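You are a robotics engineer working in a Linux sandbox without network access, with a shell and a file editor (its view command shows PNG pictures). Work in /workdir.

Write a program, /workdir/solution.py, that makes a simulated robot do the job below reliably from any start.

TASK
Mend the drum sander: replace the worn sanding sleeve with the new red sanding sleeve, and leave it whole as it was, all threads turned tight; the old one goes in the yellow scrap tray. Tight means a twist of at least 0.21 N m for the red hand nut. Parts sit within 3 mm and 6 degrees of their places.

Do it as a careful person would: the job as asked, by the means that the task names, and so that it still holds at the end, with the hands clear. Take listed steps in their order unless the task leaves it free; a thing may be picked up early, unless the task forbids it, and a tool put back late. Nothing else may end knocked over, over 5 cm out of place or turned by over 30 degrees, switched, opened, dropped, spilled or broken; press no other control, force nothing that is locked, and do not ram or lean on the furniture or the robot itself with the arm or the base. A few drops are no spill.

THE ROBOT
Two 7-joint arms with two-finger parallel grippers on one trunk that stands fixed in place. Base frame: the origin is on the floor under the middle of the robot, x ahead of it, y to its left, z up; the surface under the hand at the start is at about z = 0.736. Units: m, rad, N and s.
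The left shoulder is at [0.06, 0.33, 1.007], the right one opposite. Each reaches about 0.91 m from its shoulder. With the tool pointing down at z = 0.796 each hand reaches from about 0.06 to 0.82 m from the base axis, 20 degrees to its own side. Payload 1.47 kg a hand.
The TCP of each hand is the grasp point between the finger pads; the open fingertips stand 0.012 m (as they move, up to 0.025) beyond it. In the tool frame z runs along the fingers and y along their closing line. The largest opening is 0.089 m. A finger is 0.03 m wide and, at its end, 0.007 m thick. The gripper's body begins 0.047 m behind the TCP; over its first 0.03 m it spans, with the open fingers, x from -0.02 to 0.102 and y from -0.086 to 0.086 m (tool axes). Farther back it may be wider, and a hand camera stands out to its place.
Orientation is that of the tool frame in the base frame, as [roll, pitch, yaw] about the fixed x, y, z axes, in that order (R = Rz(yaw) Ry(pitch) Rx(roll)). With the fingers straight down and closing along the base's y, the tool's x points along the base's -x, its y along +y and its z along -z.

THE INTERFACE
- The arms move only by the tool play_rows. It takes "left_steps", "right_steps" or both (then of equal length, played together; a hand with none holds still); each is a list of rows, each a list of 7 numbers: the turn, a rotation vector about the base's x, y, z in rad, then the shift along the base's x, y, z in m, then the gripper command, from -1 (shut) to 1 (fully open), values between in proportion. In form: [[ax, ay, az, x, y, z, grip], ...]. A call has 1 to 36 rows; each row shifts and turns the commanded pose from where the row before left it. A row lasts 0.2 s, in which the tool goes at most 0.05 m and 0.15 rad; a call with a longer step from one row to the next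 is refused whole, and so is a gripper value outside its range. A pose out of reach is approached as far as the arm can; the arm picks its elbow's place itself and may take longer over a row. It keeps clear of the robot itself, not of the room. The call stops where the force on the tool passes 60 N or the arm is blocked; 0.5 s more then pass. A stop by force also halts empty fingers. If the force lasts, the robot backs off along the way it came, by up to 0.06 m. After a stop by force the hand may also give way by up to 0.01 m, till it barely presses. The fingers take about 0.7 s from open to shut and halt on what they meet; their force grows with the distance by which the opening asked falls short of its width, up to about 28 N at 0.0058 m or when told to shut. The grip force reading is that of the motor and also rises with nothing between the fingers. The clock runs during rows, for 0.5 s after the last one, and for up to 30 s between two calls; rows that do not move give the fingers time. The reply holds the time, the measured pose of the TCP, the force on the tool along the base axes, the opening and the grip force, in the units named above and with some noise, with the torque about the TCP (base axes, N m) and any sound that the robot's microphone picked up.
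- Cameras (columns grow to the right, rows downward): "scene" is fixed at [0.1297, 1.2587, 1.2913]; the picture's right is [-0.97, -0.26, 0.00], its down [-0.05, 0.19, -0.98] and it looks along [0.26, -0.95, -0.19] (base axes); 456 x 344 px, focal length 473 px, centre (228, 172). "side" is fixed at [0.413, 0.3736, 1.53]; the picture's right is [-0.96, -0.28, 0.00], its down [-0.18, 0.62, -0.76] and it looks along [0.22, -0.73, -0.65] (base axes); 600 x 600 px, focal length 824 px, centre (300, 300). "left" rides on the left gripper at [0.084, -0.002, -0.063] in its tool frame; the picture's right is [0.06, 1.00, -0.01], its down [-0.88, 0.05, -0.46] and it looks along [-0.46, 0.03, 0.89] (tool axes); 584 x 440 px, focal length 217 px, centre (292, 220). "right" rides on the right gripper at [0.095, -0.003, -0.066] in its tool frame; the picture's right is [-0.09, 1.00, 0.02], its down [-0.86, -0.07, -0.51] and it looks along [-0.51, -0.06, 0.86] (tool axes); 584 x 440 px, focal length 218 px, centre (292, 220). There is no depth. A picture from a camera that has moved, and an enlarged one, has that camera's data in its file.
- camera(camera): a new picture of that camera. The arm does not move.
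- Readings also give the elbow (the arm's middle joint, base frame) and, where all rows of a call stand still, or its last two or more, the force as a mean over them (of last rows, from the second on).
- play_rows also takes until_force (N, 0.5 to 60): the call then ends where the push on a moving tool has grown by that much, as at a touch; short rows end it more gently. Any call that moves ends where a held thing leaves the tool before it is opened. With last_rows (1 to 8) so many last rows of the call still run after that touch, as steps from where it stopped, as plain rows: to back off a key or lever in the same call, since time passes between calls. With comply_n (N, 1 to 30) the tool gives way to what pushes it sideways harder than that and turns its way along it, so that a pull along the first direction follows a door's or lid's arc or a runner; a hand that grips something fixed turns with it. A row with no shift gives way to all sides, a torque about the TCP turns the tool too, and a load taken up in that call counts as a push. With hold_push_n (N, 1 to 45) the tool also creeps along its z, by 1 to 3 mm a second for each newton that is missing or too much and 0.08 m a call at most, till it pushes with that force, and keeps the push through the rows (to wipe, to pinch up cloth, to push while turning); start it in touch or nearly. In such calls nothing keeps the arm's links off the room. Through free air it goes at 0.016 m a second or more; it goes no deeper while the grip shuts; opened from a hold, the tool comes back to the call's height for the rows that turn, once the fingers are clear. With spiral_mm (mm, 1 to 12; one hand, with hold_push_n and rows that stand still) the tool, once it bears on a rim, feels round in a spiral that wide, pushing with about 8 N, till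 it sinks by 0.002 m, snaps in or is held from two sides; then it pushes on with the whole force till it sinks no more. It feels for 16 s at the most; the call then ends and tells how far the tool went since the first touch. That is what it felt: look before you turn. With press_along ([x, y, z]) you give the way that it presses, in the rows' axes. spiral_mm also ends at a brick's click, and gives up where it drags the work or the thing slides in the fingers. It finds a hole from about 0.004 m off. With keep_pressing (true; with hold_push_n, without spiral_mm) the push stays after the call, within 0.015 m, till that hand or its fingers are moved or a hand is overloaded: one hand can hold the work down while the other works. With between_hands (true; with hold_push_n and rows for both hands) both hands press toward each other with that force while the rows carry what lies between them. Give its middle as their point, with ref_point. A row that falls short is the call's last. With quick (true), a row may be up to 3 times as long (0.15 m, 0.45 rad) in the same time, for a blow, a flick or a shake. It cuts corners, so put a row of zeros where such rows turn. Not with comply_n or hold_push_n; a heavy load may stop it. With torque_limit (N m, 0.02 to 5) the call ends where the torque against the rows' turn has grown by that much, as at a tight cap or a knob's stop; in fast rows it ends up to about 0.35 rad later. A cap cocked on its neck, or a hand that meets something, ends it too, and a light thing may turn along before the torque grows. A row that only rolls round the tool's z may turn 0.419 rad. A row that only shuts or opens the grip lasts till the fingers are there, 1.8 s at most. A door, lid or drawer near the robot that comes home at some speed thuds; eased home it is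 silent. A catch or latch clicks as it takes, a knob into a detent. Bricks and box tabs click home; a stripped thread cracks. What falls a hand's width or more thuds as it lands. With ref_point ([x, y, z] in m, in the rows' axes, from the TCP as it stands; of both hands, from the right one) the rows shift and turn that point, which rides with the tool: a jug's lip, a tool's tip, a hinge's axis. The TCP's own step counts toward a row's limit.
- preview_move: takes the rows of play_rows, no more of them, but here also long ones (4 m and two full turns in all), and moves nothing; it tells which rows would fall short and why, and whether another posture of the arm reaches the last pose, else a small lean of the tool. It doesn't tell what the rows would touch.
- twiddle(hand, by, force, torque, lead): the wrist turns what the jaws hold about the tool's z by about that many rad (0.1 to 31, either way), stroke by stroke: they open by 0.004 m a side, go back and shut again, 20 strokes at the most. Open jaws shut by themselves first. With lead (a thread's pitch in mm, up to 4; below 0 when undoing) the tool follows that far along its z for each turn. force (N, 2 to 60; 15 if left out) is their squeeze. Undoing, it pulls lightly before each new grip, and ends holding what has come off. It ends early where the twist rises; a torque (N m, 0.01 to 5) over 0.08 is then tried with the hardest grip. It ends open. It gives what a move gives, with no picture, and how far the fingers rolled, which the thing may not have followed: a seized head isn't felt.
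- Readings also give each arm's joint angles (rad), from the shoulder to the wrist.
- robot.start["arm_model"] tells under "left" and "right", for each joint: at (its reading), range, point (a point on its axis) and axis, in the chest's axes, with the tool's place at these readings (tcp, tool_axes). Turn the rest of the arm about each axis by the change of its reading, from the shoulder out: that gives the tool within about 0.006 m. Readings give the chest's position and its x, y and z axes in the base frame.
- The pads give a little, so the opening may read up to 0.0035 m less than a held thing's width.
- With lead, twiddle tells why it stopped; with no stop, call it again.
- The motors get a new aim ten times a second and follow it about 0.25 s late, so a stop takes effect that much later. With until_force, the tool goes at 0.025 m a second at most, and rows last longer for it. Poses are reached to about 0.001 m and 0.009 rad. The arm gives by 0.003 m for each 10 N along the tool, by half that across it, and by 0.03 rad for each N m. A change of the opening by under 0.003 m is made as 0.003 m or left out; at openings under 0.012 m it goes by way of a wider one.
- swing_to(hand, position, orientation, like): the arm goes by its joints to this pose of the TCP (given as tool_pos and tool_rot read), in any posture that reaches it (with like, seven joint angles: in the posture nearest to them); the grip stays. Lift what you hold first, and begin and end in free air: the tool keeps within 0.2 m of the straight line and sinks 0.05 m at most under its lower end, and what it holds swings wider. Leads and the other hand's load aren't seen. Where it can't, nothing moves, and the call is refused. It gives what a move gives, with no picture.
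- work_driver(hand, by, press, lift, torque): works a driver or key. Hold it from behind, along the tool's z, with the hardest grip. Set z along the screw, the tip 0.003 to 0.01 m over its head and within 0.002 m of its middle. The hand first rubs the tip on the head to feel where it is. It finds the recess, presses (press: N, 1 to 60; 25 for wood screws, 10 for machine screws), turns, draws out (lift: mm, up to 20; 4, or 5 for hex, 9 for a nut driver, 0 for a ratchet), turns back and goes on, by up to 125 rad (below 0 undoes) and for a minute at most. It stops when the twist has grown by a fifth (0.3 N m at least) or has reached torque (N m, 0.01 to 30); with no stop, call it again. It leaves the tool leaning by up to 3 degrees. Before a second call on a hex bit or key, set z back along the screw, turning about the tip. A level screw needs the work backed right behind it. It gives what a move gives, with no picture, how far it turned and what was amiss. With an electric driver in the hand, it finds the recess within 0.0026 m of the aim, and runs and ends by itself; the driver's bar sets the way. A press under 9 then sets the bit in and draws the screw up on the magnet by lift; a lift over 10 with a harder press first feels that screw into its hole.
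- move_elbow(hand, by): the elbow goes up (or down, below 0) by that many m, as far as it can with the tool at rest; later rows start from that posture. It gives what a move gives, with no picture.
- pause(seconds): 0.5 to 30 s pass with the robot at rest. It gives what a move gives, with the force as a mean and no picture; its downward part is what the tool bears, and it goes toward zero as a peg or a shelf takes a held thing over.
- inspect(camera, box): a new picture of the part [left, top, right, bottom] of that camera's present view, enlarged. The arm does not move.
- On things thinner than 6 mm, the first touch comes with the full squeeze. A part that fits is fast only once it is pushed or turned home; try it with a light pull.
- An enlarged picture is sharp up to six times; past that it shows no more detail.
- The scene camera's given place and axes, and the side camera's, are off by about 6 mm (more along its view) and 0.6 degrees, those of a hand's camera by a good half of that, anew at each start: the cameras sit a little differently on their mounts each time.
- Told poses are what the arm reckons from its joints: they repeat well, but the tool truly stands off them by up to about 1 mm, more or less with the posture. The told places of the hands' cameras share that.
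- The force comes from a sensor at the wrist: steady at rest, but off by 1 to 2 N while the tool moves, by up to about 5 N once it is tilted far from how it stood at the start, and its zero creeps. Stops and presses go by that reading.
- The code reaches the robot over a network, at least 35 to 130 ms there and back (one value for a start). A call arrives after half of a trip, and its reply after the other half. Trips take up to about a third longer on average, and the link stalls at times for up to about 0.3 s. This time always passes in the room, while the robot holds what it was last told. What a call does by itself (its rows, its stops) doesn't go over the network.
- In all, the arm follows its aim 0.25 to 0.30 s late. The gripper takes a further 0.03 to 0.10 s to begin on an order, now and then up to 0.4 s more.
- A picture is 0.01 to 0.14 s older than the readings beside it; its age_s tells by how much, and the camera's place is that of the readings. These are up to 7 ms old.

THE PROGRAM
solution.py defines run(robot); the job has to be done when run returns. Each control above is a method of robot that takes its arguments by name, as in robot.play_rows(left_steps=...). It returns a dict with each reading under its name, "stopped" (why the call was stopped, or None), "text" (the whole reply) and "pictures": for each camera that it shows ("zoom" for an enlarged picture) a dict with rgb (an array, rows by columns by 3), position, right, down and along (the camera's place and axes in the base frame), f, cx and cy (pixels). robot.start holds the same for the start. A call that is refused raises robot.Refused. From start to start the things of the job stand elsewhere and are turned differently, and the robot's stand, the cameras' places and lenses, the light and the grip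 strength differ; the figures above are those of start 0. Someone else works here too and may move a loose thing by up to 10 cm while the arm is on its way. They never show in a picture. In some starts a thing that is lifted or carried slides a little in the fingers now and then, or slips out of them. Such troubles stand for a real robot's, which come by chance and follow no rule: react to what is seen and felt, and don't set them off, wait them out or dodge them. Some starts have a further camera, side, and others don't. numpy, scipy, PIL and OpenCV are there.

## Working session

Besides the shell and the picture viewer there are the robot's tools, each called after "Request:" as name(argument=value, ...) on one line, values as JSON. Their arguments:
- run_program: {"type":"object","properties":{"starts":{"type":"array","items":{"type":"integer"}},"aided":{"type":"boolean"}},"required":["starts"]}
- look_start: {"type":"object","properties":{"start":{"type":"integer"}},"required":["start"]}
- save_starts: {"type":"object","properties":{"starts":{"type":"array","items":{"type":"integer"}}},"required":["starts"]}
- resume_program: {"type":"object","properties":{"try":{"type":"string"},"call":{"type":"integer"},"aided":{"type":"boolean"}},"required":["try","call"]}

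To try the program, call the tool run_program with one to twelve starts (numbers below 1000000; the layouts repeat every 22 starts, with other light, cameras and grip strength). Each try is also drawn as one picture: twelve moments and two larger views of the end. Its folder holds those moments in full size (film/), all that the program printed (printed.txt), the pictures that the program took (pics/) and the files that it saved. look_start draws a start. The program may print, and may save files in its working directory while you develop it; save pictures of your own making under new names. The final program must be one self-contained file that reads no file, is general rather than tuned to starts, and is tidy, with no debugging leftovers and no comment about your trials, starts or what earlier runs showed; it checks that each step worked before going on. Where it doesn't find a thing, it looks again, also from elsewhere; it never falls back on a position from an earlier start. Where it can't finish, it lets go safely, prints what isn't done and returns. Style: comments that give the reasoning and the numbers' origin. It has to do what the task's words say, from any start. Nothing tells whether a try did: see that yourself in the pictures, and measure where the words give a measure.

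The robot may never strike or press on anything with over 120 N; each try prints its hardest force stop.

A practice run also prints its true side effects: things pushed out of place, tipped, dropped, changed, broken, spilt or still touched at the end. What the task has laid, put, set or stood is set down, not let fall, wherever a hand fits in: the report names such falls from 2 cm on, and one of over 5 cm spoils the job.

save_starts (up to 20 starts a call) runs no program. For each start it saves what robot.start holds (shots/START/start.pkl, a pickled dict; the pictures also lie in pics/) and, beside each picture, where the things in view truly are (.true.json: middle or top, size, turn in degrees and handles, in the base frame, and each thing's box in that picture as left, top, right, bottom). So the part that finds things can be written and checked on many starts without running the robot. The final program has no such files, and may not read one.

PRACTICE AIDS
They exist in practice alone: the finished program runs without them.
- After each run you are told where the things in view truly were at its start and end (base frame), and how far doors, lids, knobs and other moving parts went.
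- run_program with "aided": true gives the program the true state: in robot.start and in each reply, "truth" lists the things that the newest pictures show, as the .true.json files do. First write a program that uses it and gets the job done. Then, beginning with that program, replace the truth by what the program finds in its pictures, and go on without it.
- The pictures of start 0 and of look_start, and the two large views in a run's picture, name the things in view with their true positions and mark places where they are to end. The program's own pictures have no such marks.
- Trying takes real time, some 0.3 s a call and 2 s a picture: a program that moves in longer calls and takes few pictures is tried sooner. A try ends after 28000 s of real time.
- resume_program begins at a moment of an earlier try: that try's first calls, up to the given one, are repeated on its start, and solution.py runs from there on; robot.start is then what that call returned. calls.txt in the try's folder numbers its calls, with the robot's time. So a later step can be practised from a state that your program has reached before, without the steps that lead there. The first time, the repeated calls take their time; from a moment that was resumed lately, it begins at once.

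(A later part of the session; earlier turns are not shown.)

```bash
cd /workdir && cat t_map.py && cat solution.py && cat summ.py && cat m2.py && cat t_sph.py; ls runs
```

```text
from t_cal import *
from scipy import ndimage as ndi
def fix(d,x):
    o,A=pose(d,x); d=dict(d); d['o']=o; d['A']=A; d['K']=np.array([[d['f'],0,d['cx']-.5],[0,d['f'],d['cy']-.5],[0,0,1]]); return d
def handmask(d,w=.089):
    m=np.full(d['rgb'].shape[:2],255,np.uint8)
    for s in(-1,1):
      for box in [((-.018,.018),(w/2-.003,w/2+.012),(-.03,.015)),((-.02,.02),(w/2-.003,w/2+.03),(-.05,-.01)),((-.022,.022),(0,.09),(-.09,-.04))]:
        P=np.array([[a,s*b,c] for a in box[0] for b in box[1] for c in box[2]])@d['R'].T+d['p']
        q=(P-d['o'])@d['A']@d['K'].T; q=q[:,:2]/q[:,2:]
        cv2.fillConvexPoly(m,cv2.convexHull(q.astype(np.int32)),0)
    return m
def stereo(a,b):
    ex=b['o']-a['o']; B=np.linalg.norm(ex); ex/=B; ez=np.array([0,0,-1.]); ez-=ex*(ez@ex); ez/=np.linalg.norm(ez); A=np.c_[ex,np.cross(ez,ex),ez]
    f=210; W,H=640,660; K=np.array([[f,0,380],[0,f,330],[0,0,1]]); I=[];M=[]
    for d in(a,b):
        Hm=K@A.T@d['A']@np.linalg.inv(d['K']); g=d['rgb'].astype(np.float32); g*=120/np.median(g)
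        g=cv2.GaussianBlur(g,(0,0),.6)
        I.append(cv2.warpPerspective(np.clip(g,0,255).astype(np.uint8),Hm,(W,H))); M.append(cv2.erode(cv2.warpPerspective(handmask(d),Hm,(W,H)),np.ones((5,5)))>250)
    sg=cv2.StereoSGBM_create(0,112,5,P1=8*75,P2=32*75,disp12MaxDiff=1,uniquenessRatio=10,speckleWindowSize=60,speckleRange=1,preFilterCap=31,mode=cv2.STEREO_SGBM_MODE_HH)
    D=sg.compute(*I).astype(np.float32)/16; v,u=np.mgrid[:H,:W].astype(np.float32)
    J=cv2.remap(I[1],u-D,v,cv2.INTER_LINEAR).astype(np.float32).mean(2); G=I[0].astype(np.float32).mean(2)
    hp=lambda g:g-cv2.GaussianBlur(g,(0,0),2.5); bl=lambda g:cv2.GaussianBlur(g,(0,0),3)
    G,J=hp(G),hp(J); ncc=bl(G*J)/np.sqrt((bl(G*G)+.3)*(bl(J*J)+.3))
    ok=(D>3)&M[0]&(cv2.remap(M[1].astype(np.uint8),u-D,v,cv2.INTER_NEAREST)>0)&(ncc>.6)
    z=f*B/D[ok]; return a['o']+np.c_[(u[ok]-380)/f*z,(v[ok]-330)/f*z,z]@A.T
ims=[]
for s in (1,16,35,38,7,8):
    A=pickle.load(open(f'runs/010_start{s}/data.pkl','rb')); D=[d for d in A if d['kind']!='zoom']; x=calib(D)[0]; D=[fix(d,x) for d in D]
    t=time.time(); C=[stereo(D[i],D[i+1]) for i in (2,4,6)]; P=np.vstack(C)
    h,e=np.histogram(P[:,2],np.arange(.68,.8,.004)); z=e[h.argmax()]+.002; z=np.median(P[abs(P[:,2]-z)<.008,2])
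    T={t['name']:t for d in D for t in d['truth'] if 'centre' in t}
    print(s,z,T['red sanding sleeve']['foot_top_z'][0],time.time()-t)
    E=[np.arange(.1,1.1,.01),np.arange(-.85,.5,.01),z+np.arange(-.01,.31,.02)]
    V=[np.histogramdd(c,E)[0] for c in C]
    near=sum((ndi.maximum_filter(v,3)>=3)*1 for v in V); occ=(sum(V)>=5)&(near>=2)
    one=(sum(V)>=8)
    Hm=(occ*np.arange(occ.shape[2])).max(2)*.02; H1=(one*np.arange(occ.shape[2])).max(2)*.02
    im=np.zeros(Hm.shape+(3,),np.uint8); im[sum(V)[...,0]>=4]=(0,90,0); im[H1>0]=(90,90,90); im[Hm>0]=cv2.applyColorMap((Hm/.3*255).astype(np.uint8),cv2.COLORMAP_JET)[Hm>0]
    im=cv2.resize(im,None,fx=4,fy=4,interpolation=0)
    for n,t in T.items():
        if any(k in n for k in('bottle','tin','red','tray')):
            c=t['centre']; cv2.circle(im,(int((c[1]+.85)*400),int((c[0]-.1)*400)),int(t['size'][0]*200),(255,255,255),1)
            i,j=int((c[0]-.1)*100),int((c[1]+.85)*100); print('   ',n,round(t['foot_top_z'][1]-z,3),Hm[i-5:i+6,j-5:j+6].max(),end='')
    print(); ims.append(im)
cv2.imwrite('pics/mont.png',np.vstack([np.hstack(ims[:3]),np.hstack(ims[3:])]))
import numpy as np, time
from scipy.spatial.transform import Rotation as Rot
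np.set_printoptions(precision=4,suppress=True,linewidth=200)
def ori(az,tilt=0.):
    """camera side toward azimuth az (deg); body leans toward az by tilt (deg)"""
    a=np.radians(az); t=np.radians(tilt)
    h=np.array([np.cos(a),np.sin(a),0]); up=np.array([0,0,1.])
    z=-(np.cos(t)*up+np.sin(t)*h); x=np.cos(t)*h-np.sin(t)*up
    return Rot.from_matrix(np.c_[x,np.cross(z,x),z])
class Arm:
    def __init__(s,robot,h='right'):
        s.robot=robot; s.h=h; s.r=robot.start; s.g=1.; s.truth=robot.start.get('truth')
        if h+'_tool_pos' not in s.r: s.r=robot.pause(seconds=0.5)
        s.cp=s.p; s.cR=s.R
    @property
    def p(s): return np.array(s.r[s.h+'_tool_pos'])
    @property
    def R(s): return Rot.from_euler('xyz',s.r[s.h+'_tool_rot'])
    @property
    def F(s): return np.array(s.r[s.h+'_contact_force'])
    @property
    def w(s): return s.r[s.h+'_gripper_width']
    def show(s,tag=''):
        r=s.r;h=s.h
        ex=[l for l in r['text'].split('\n') if not l.startswith(('left','right_','chest','time','right joints'))]
        print(tag,'t',r['time'],'p',s.p,'F',s.F,'M',r[h+'_moment'],'w',s.w,r[h+'_grasp_force'],'q',r[h+'_joint angles'],[e[:110] for e in ex])
    def rows(s,rows,**k):
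        s.r=s.robot.play_rows(**{s.h+'_steps':[[float(x) for x in r] for r in rows]},**k)
        for r in rows: s.cp=s.cp+r[3:6]; s.cR=Rot.from_rotvec(r[:3])*s.cR
        if s.r['stopped'] or 'hold_push_n' in k or np.linalg.norm(s.cp-s.p)>0.003: s.cp=s.p; s.cR=s.R
        return s.r
    def flick(s,d=0.003):
        return s.rows([[0,0,0,0,0,d,s.g],[0,0,0,0,0,-d,s.g]])
    def sync(s):
        s.flick(); s.cp=s.p; s.cR=s.R
    def err(s,tag): print(tag,'err mm',(s.p-s.cp)*1000,'mrad',(s.R*s.cR.inv()).as_rotvec()*1000)
    def go(s,p=None,R=None,step=0.04,**k):
        d=np.zeros(3) if p is None else np.array(p)-s.cp
        w=np.zeros(3) if R is None else (R*s.cR.inv()).as_rotvec()
        n=int(max(np.linalg.norm(d)/step,np.linalg.norm(w)/0.14))+1
        rows=[list(w/n)+list(d/n)+[s.g]]*n
        for i in range(0,n,36):
            s.rows(rows[i:i+36],**k)
            if s.r['stopped']: break
        return s.r
    def roll(s,a,dz=0,step=0.4,**k):
        n=int(abs(a)/step)+1
        z=s.cR.as_matrix()[:,2]
        return s.rows([list(z*a/n)+[0,0,dz/n,s.g]]*n,**k)
    def grip(s,w,n=1):
        s.g=float(np.clip(2*w/0.089-1,-1,1)); return s.rows([[0]*6+[s.g]]*n)
    def cam(s,c=None):
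        r=s.robot.camera(camera=c or s.h); s.truth=r.get('truth'); return r['pictures'][c or s.h]
    def zoom(s,c,name,p,w):
        u,v=proj(c,p); H,W=c['rgb'].shape[:2]; h=w*H/W
        u=np.clip(u,w/2,W-w/2); v=np.clip(v,h/2,H-h/2)
        r=s.robot.inspect(camera=name,box=[int(u-w/2),int(v-h/2),int(u+w/2),int(v+h/2)]); s.truth=r.get('truth'); return r['pictures']['zoom']
    def T(s,name):
        c=[t for t in s.truth if t['name']==name and 'centre' in t]
        return max(c,key=lambda t:t['centre'][2]) if c else None
def proj(c,p):
    d=np.array(p)-c['position']; z=d@c['along']; return c['cx']+c['f']*(d@c['right'])/z,c['cy']+c['f']*(d@c['down'])/z
def tip(w): return .012+np.sqrt(.055**2-(.035465-(.089-w)/2)**2)-.042039
def tcp(low,R,w,lean):
    """TCP so that the fingers' lowest point lies at low"""
    return np.array(low)-R.apply([-0.015 if lean else 0,0,tip(w)])
import pickle
def run(robot):
    a=Arm(robot); nut=a.T('red hand nut'); c=np.array(nut['centre']); top=nut['foot_top_z'][1]
    l=Arm(robot,'left'); l.go([0.28,0.45,1.2])
    a.go([0.45,-0.33,1.15]); a.roll(np.pi)
    out=[]
    def shot(kind):
        p=a.cam(); p['p']=a.p; p['R']=a.R.as_matrix(); p['kind']=kind; p['truth']=a.truth; p['q']=a.r['right_joint angles']; out.append(p); return p
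    R=ori(0,-25); cam=np.array([0.09,0,-0.065])
    for x,y in [(.52,-.48),(.60,-.48),(.60,-.30),(.52,-.30),(.52,-.12),(.60,-.12),(.60,.06),(.52,.06)]:
        a.go(np.array([x,y,1.2])-R.apply(cam),R); a.go(); shot('survey')
    d=c[:2]-[0.06,-0.33]; az0=np.degrees(np.arctan2(d[1],d[0])); d/=np.linalg.norm(d)
    for daz,lean in [(110,15),(40,15),(0,55),(-40,15),(-110,15)]:
        R=Rot.from_rotvec(np.radians(lean)*np.array([d[1],-d[0],0]))*ori(az0+daz)
        a.go([c[0]-0.02*d[0],c[1]-0.02*d[1],top+0.08],R); a.show(); a.go(); p=shot('near')
        z=a.zoom(p,'right',[c[0],c[1],top],110); z['kind']='zoom'; z['p']=a.p; z['R']=a.R.as_matrix(); out.append(z)
    pickle.dump(out,open('data.pkl','wb'))
import json,glob,pickle,sys
def truth(i):
    T={}
    for f in glob.glob(f'shots/{i}/pics/*.true.json'):
        for t in json.load(open(f))['things']:
            k=(t['name'],tuple(t.get('centre',t.get('top'))))
            T[k]=t
    return list(T.values())
if __name__=='__main__':
  for i in range(int(sys.argv[1]),int(sys.argv[2])):
    s=pickle.load(open(f'shots/{i}/start.pkl','rb'))
    print('==',i,list(s['pictures']),s['left_tool_pos'],s['right_tool_pos'])
    for t in sorted(truth(i),key=lambda t:(t.get('centre',t.get('top'))[2])):
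        print('   ',t['name'],t.get('centre',t.get('top')),t['size'],t['yaw'],t.get('tilt'),t.get('foot_top_z'))
import sys
from PIL import Image,ImageDraw
cols=int(sys.argv[1]); fs=sys.argv[2:]
ims=[]
for f in fs:
    im=Image.open(f).convert('RGB'); ImageDraw.Draw(im).text((5,5),'/'.join(f.split('/')[-3:]),fill=(255,255,0)); ims.append(im)
w=max(i.size[0] for i in ims);h=max(i.size[1] for i in ims)
M=Image.new('RGB',(w*cols,h*((len(ims)+cols-1)//cols)))
for k,im in enumerate(ims): M.paste(im,((k%cols)*w,(k//cols)*h))
M.save('pics/mont.png')
import pickle,numpy as np,cv2
from scipy.spatial.transform import Rotation as Rot
ims=[]
for i,box in ((11,(380,0,600,330)),(7,(340,40,560,370)),(2,(300,50,600,500))):
    s=pickle.load(open(f'shots/{i}/start.pkl','rb')); c=s['pictures']['side']; im=cv2.resize(c['rgb'][...,::-1],None,fx=3,fy=3)
    for h in('left','right'):
        R=Rot.from_euler('xyz',s[h+'_tool_rot']).as_matrix(); p=np.array(s[h+'_tool_pos']); w=.089; cam=R.T@(s['pictures'][h]['position']-p)
        S=[(0,0,-.16,.05),(0,0,-.2,.05),(0,0,-.25,.05),(*(cam+[.006,0,-.01]),.03),(.055,0,-.105,.018)]
        for g in(-1,1): S+=[(0,g*(w/2+.018),-.035,.018),(0,g*(w/2+.022),-.06,.02),(0,g*.025,-.078,.03),(0,g*.015,-.115,.042),(-.055,g*.012,-.125,.035)]
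        W=[(*(R@a[:3]+p),a[3]) for a in np.array(S)]
        for k in(1,3,5): W.append((*(np.array(s['arm_model'][h]['point'][k])+s['chest position']),.06))
        for a in np.array(W):
            d=a[:3]-c['position']; z=d@c['along']; cv2.circle(im,(int(3*(c['cx']+c['f']*(d@c['right'])/z)),int(3*(c['cy']+c['f']*(d@c['down'])/z))),int(3*c['f']*a[3]/z),(0,0,255) if h=='left' else (255,0,0),1)
    ims.append(cv2.resize(im[3*box[1]:3*box[3],3*box[0]:3*box[2]],(480,720)))
cv2.imwrite('pics/mont.png',np.hstack(ims))
003_start0
004_start0
005_start0
006_start0
007_start0
008_start0
009_start0
010_start1
010_start11
010_start13
010_start16
010_start21
010_start26
010_start35
010_start38
010_start39
010_start5
010_start7
010_start8
```

```bash
cd /workdir && ls runs/008_start0/pics | grep png | tr '\n' ' '; python3 m2.py 2 start0/pics/000_side.png start0/pics/000_scene.png
```

```text
042_zoom.png 043_side.png 047_right.png 048_zoom.png 055_right.png 056_zoom.png 061_right.png 062_zoom.png 065_right.png 066_zoom.png 068_right.png 069_zoom.png 076_right.png 077_zoom.png 081_right.png 082_zoom.png 086_right.png 087_zoom.png 089_right.png 090_zoom.png 097_right.png 098_zoom.png 102_right.png 103_zoom.png 107_right.png 108_zoom.png 110_right.png 111_zoom.png 118_right.png 119_zoom.png 123_right.png 124_zoom.png 128_right.png 129_zoom.png 130_zoom.png 132_right.png 133_zoom.png 139_right.png 140_zoom.png 145_right.png 146_zoom.png 149_right.png 150_zoom.png 151_zoom.png 154_right.png 155_zoom.png 161_right.png 162_zoom.png 164_zoom.png 165_zoom.png 
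```

View /workdir/pics/mont.png

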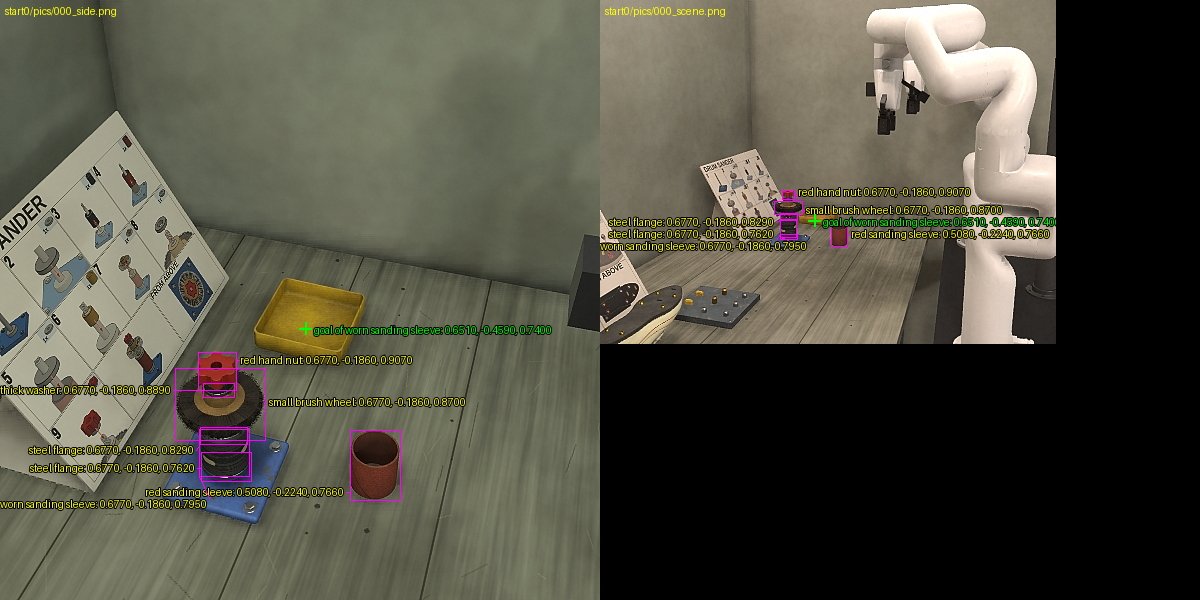

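```bash
cd /workdir && cat > m3.py <<'E'
import sys
from PIL import Image,ImageDraw
cols=int(sys.argv[1]); w=int(sys.argv[2]); fs=sys.argv[3:]
ims=[]
for f in fs:
    im=Image.open(f).convert('RGB'); im=im.resize((w,int(w*im.size[1]/im.size[0])),Image.LANCZOS); ImageDraw.Draw(im).text((3,3),f.split('/')[-1],fill=(255,255,0)); ims.append(im)
h=max(i.size[1] for i in ims)
M=Image.new('RGB',(w*cols,h*((len(ims)+cols-1)//cols)))
for k,im in enumerate(ims): M.paste(im,((k%cols)*w,(k//cols)*h))
M.save('pics/mont.png')
E
python3 m3.py 6 260 runs/008_start0/pics/*_zoom.png
```

```text
(no output)
```

View /workdir/pics/mont.png

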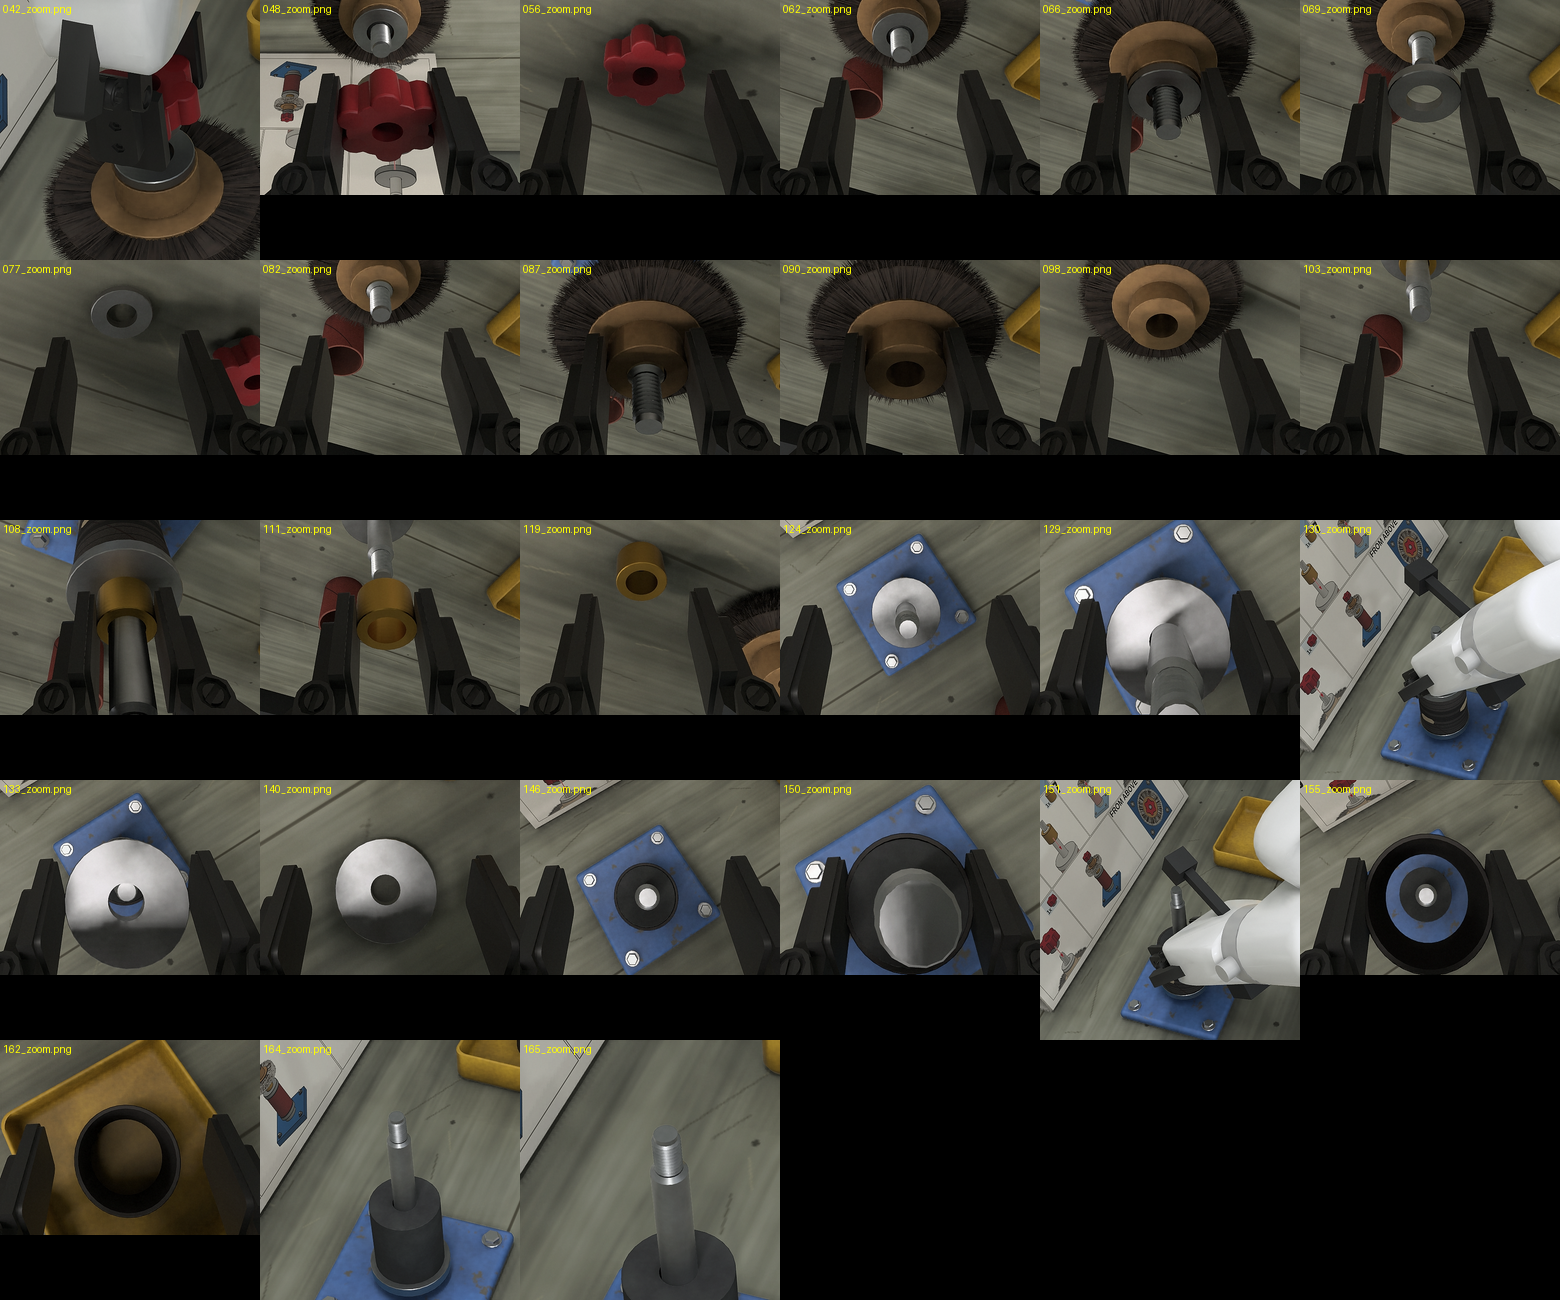

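```bash
cd /workdir && python3 - <<'E'
import pickle,numpy as np
np.set_printoptions(precision=2,suppress=True,linewidth=200)
for i in range(22):
    s=pickle.load(open(f'shots/{i}/start.pkl','rb')); print(i,np.array(s['right_joint angles']),np.array(s['right_elbow']),np.array(s['right_tool_pos']),np.array(s['left_tool_pos']))
print(np.array(s['arm_model']['right']['range']).T)
E
grep -o "^[a-z ]* t [0-9.]* p \[[^]]*\]\|q \[[^]]*\]" runs/008_start0/printed.txt | paste - - | tail -12; cat runs/008_start0/pics/077_zoom.json | head -c 600
```

```text
0 [ 1.13 -0.83 -0.38  1.96 -0.3   1.97 -2.39] [-0.   -0.51  1.24] [ 0.28 -0.27  1.19] [0.32 0.02 1.16]
1 [ 1.17 -0.74 -0.42  1.96 -0.29  1.87 -2.39] [ 0.02 -0.49  1.26] [ 0.31 -0.24  1.18] [ 0.39 -0.02  1.11]
2 [-1.09 -0.3   0.51  1.79  0.15  1.62  2.55] [ 0.06 -0.28  1.3 ] [ 0.41 -0.5   1.15] [0.39 0.02 1.19]
3 [-1.03 -0.3   0.52  1.79  0.15  1.61  2.62] [ 0.06 -0.28  1.3 ] [ 0.42 -0.48  1.14] [0.39 0.01 1.17]
4 [-1.11 -0.19  0.78  1.82  0.13  1.45  2.78] [ 0.08 -0.3   1.3 ] [ 0.49 -0.44  1.09] [0.38 0.08 1.16]
5 [ 0.8  -0.48 -0.4   2.09 -0.18  1.51 -2.69] [ 0.01 -0.41  1.29] [ 0.4  -0.24  1.1 ] [0.39 0.05 1.07]
6 [ 0.5  -0.46  0.01  2.11  0.01  1.5  -2.63] [-0.01 -0.37  1.29] [ 0.36 -0.16  1.1 ] [0.37 0.14 1.17]
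7 [ 1.17 -0.58 -0.44  1.84 -0.24  1.82 -2.41] [ 0.03 -0.45  1.28] [ 0.34 -0.2   1.19] [0.38 0.07 1.09]
8 [ 0.47 -0.45 -0.17  2.04 -0.07  1.54 -2.81] [-0.01 -0.38  1.29] [ 0.39 -0.25  1.11] [0.37 0.14 1.16]
9 [ 1.05 -0.59 -0.39  1.97 -0.21  1.73 -2.45] [ 0.02 -0.45  1.28] [ 0.34 -0.2   1.16] [0.37 0.13 1.16]
10 [ 0.47 -0.46 -0.17  2.11 -0.07  1.49 -2.81] [-0.01 -0.38  1.29] [ 0.39 -0.24  1.09] [0.38 0.11 1.14]
11 [-1.28 -0.59  0.81  1.71  0.43  1.84  2.71] [ 0.06 -0.19  1.27] [ 0.42 -0.33  1.18] [0.39 0.05 1.07]
12 [ 0.63 -0.69 -0.17  2.06 -0.11  1.76 -2.66] [-0.05 -0.42  1.27] [ 0.3  -0.25  1.16] [0.32 0.03 1.15]
13 [-1.09 -0.82  0.5   1.92  0.39  1.96  2.55] [-0.   -0.16  1.24] [ 0.32 -0.33  1.19] [0.39 0.05 1.06]
14 [ 1.15 -0.79 -0.41  2.02 -0.31  1.85 -2.38] [ 0.01 -0.5   1.25] [ 0.3  -0.25  1.17] [0.39 0.04 1.08]
15 [-1.2  -0.3   0.83  1.72  0.22  1.63  2.76] [ 0.08 -0.27  1.3 ] [ 0.47 -0.4   1.15] [0.42 0.51 1.15]
16 [ 0.87 -0.72 -0.47  2.09 -0.3   1.71 -2.68] [-0.02 -0.47  1.26] [ 0.35 -0.31  1.13] [0.39 0.01 1.17]
17 [ 0.47 -0.4   0.04  1.91  0.02  1.63 -2.63] [ 0.   -0.36  1.3 ] [ 0.36 -0.15  1.15] [0.38 0.1  1.16]
18 [ 0.96 -0.61 -0.33  2.01 -0.19  1.71 -2.49] [ 0.   -0.45  1.27] [ 0.33 -0.21  1.15] [0.38 0.08 1.1 ]
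19 [ 0.86 -0.7  -0.28  1.97 -0.19  1.85 -2.55] [-0.03 -0.45  1.26] [ 0.3  -0.25  1.19] [0.39 0.06 1.18]
20 [-0.93 -0.62  0.52  2.02  0.29  1.67  2.67] [ 0.   -0.21  1.27] [ 0.38 -0.37  1.13] [ 0.39 -0.01  1.11]
21 [-0.94 -0.65  0.53  2.18  0.31  1.55  2.63] [-0.   -0.2   1.27] [ 0.38 -0.38  1.09] [0.46 0.01 1.12]
[[-3.05 -2.02 -3.05 -0.05 -3.05 -1.66 -3.05]
 [ 3.05  2.06  3.05  3.16  3.05  3.11  3.05]]
down t 249.9 p [ 0.6764 -0.1866  0.8666]	q [0.108, 0.656, 0.164, 1.417, -0.115, 1.079, -0.229]
shut t 250.9 p [ 0.6764 -0.1865  0.867 ]	q [0.108, 0.654, 0.164, 1.417, -0.115, 1.079, -0.229]
up t 255.7 p [ 0.6766 -0.1864  0.9581]	q [0.113, 0.593, 0.171, 1.251, -0.101, 1.304, -0.239]
touch t 262.5 p [0.4198 0.0296 0.7702]	q [0.485, 0.456, 0.305, 2.082, -0.229, 0.637, 0.424]
down t 275.9 p [ 0.6751 -0.1846  0.8527]	q [0.382, 0.48, -0.063, 1.894, -1.087, 0.543, 1.751]
shut t 277.8 p [ 0.6747 -0.1849  0.8527]	q [0.384, 0.478, -0.063, 1.894, -1.086, 0.546, 1.751]
up t 282.9 p [ 0.675  -0.1848  0.953 ]	q [0.351, 0.311, 0.002, 1.862, -0.888, 0.688, 1.501]
touch t 289.0 p [ 0.5584 -0.3288  0.7637]	q [0.141, 0.367, -0.103, 2.309, -1.97, 0.353, 2.468]
down t 303.1 p [ 0.6706 -0.1817  0.8276]	q [0.379, 0.532, 0.0, 1.916, -1.496, 0.648, 2.161]
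shut t 304.7 p [ 0.6704 -0.1826  0.8279]	q [0.377, 0.531, 0.0, 1.918, -1.496, 0.648, 2.159]
up t 312.3 p [ 0.6703 -0.1828  0.9898]	q [0.337, 0.241, 0.066, 1.908, -1.148, 0.75, 1.714]
touch t 319.3 p [ 0.6446 -0.4556  0.8033]	q [-0.113, 0.478, -0.093, 2.037, -2.313, 0.304, 2.583]
{"position": [0.5788, 0.0503, 0.858], "right": [0.4205, -0.9072, -0.0116], "down": [-0.7775, -0.3669, 0.5107], "along": [-0.4676, -0.2058, -0.8597], "f": 634.5, "cx": 227.9, "cy": 32.1, "age_s": 0.046}
```

```bash
cd /workdir && python3 m3.py 8 190 $(for i in $(seq 0 39); do ls shots/$i/pics/*side.png; done)
```

```text
(no output)
```

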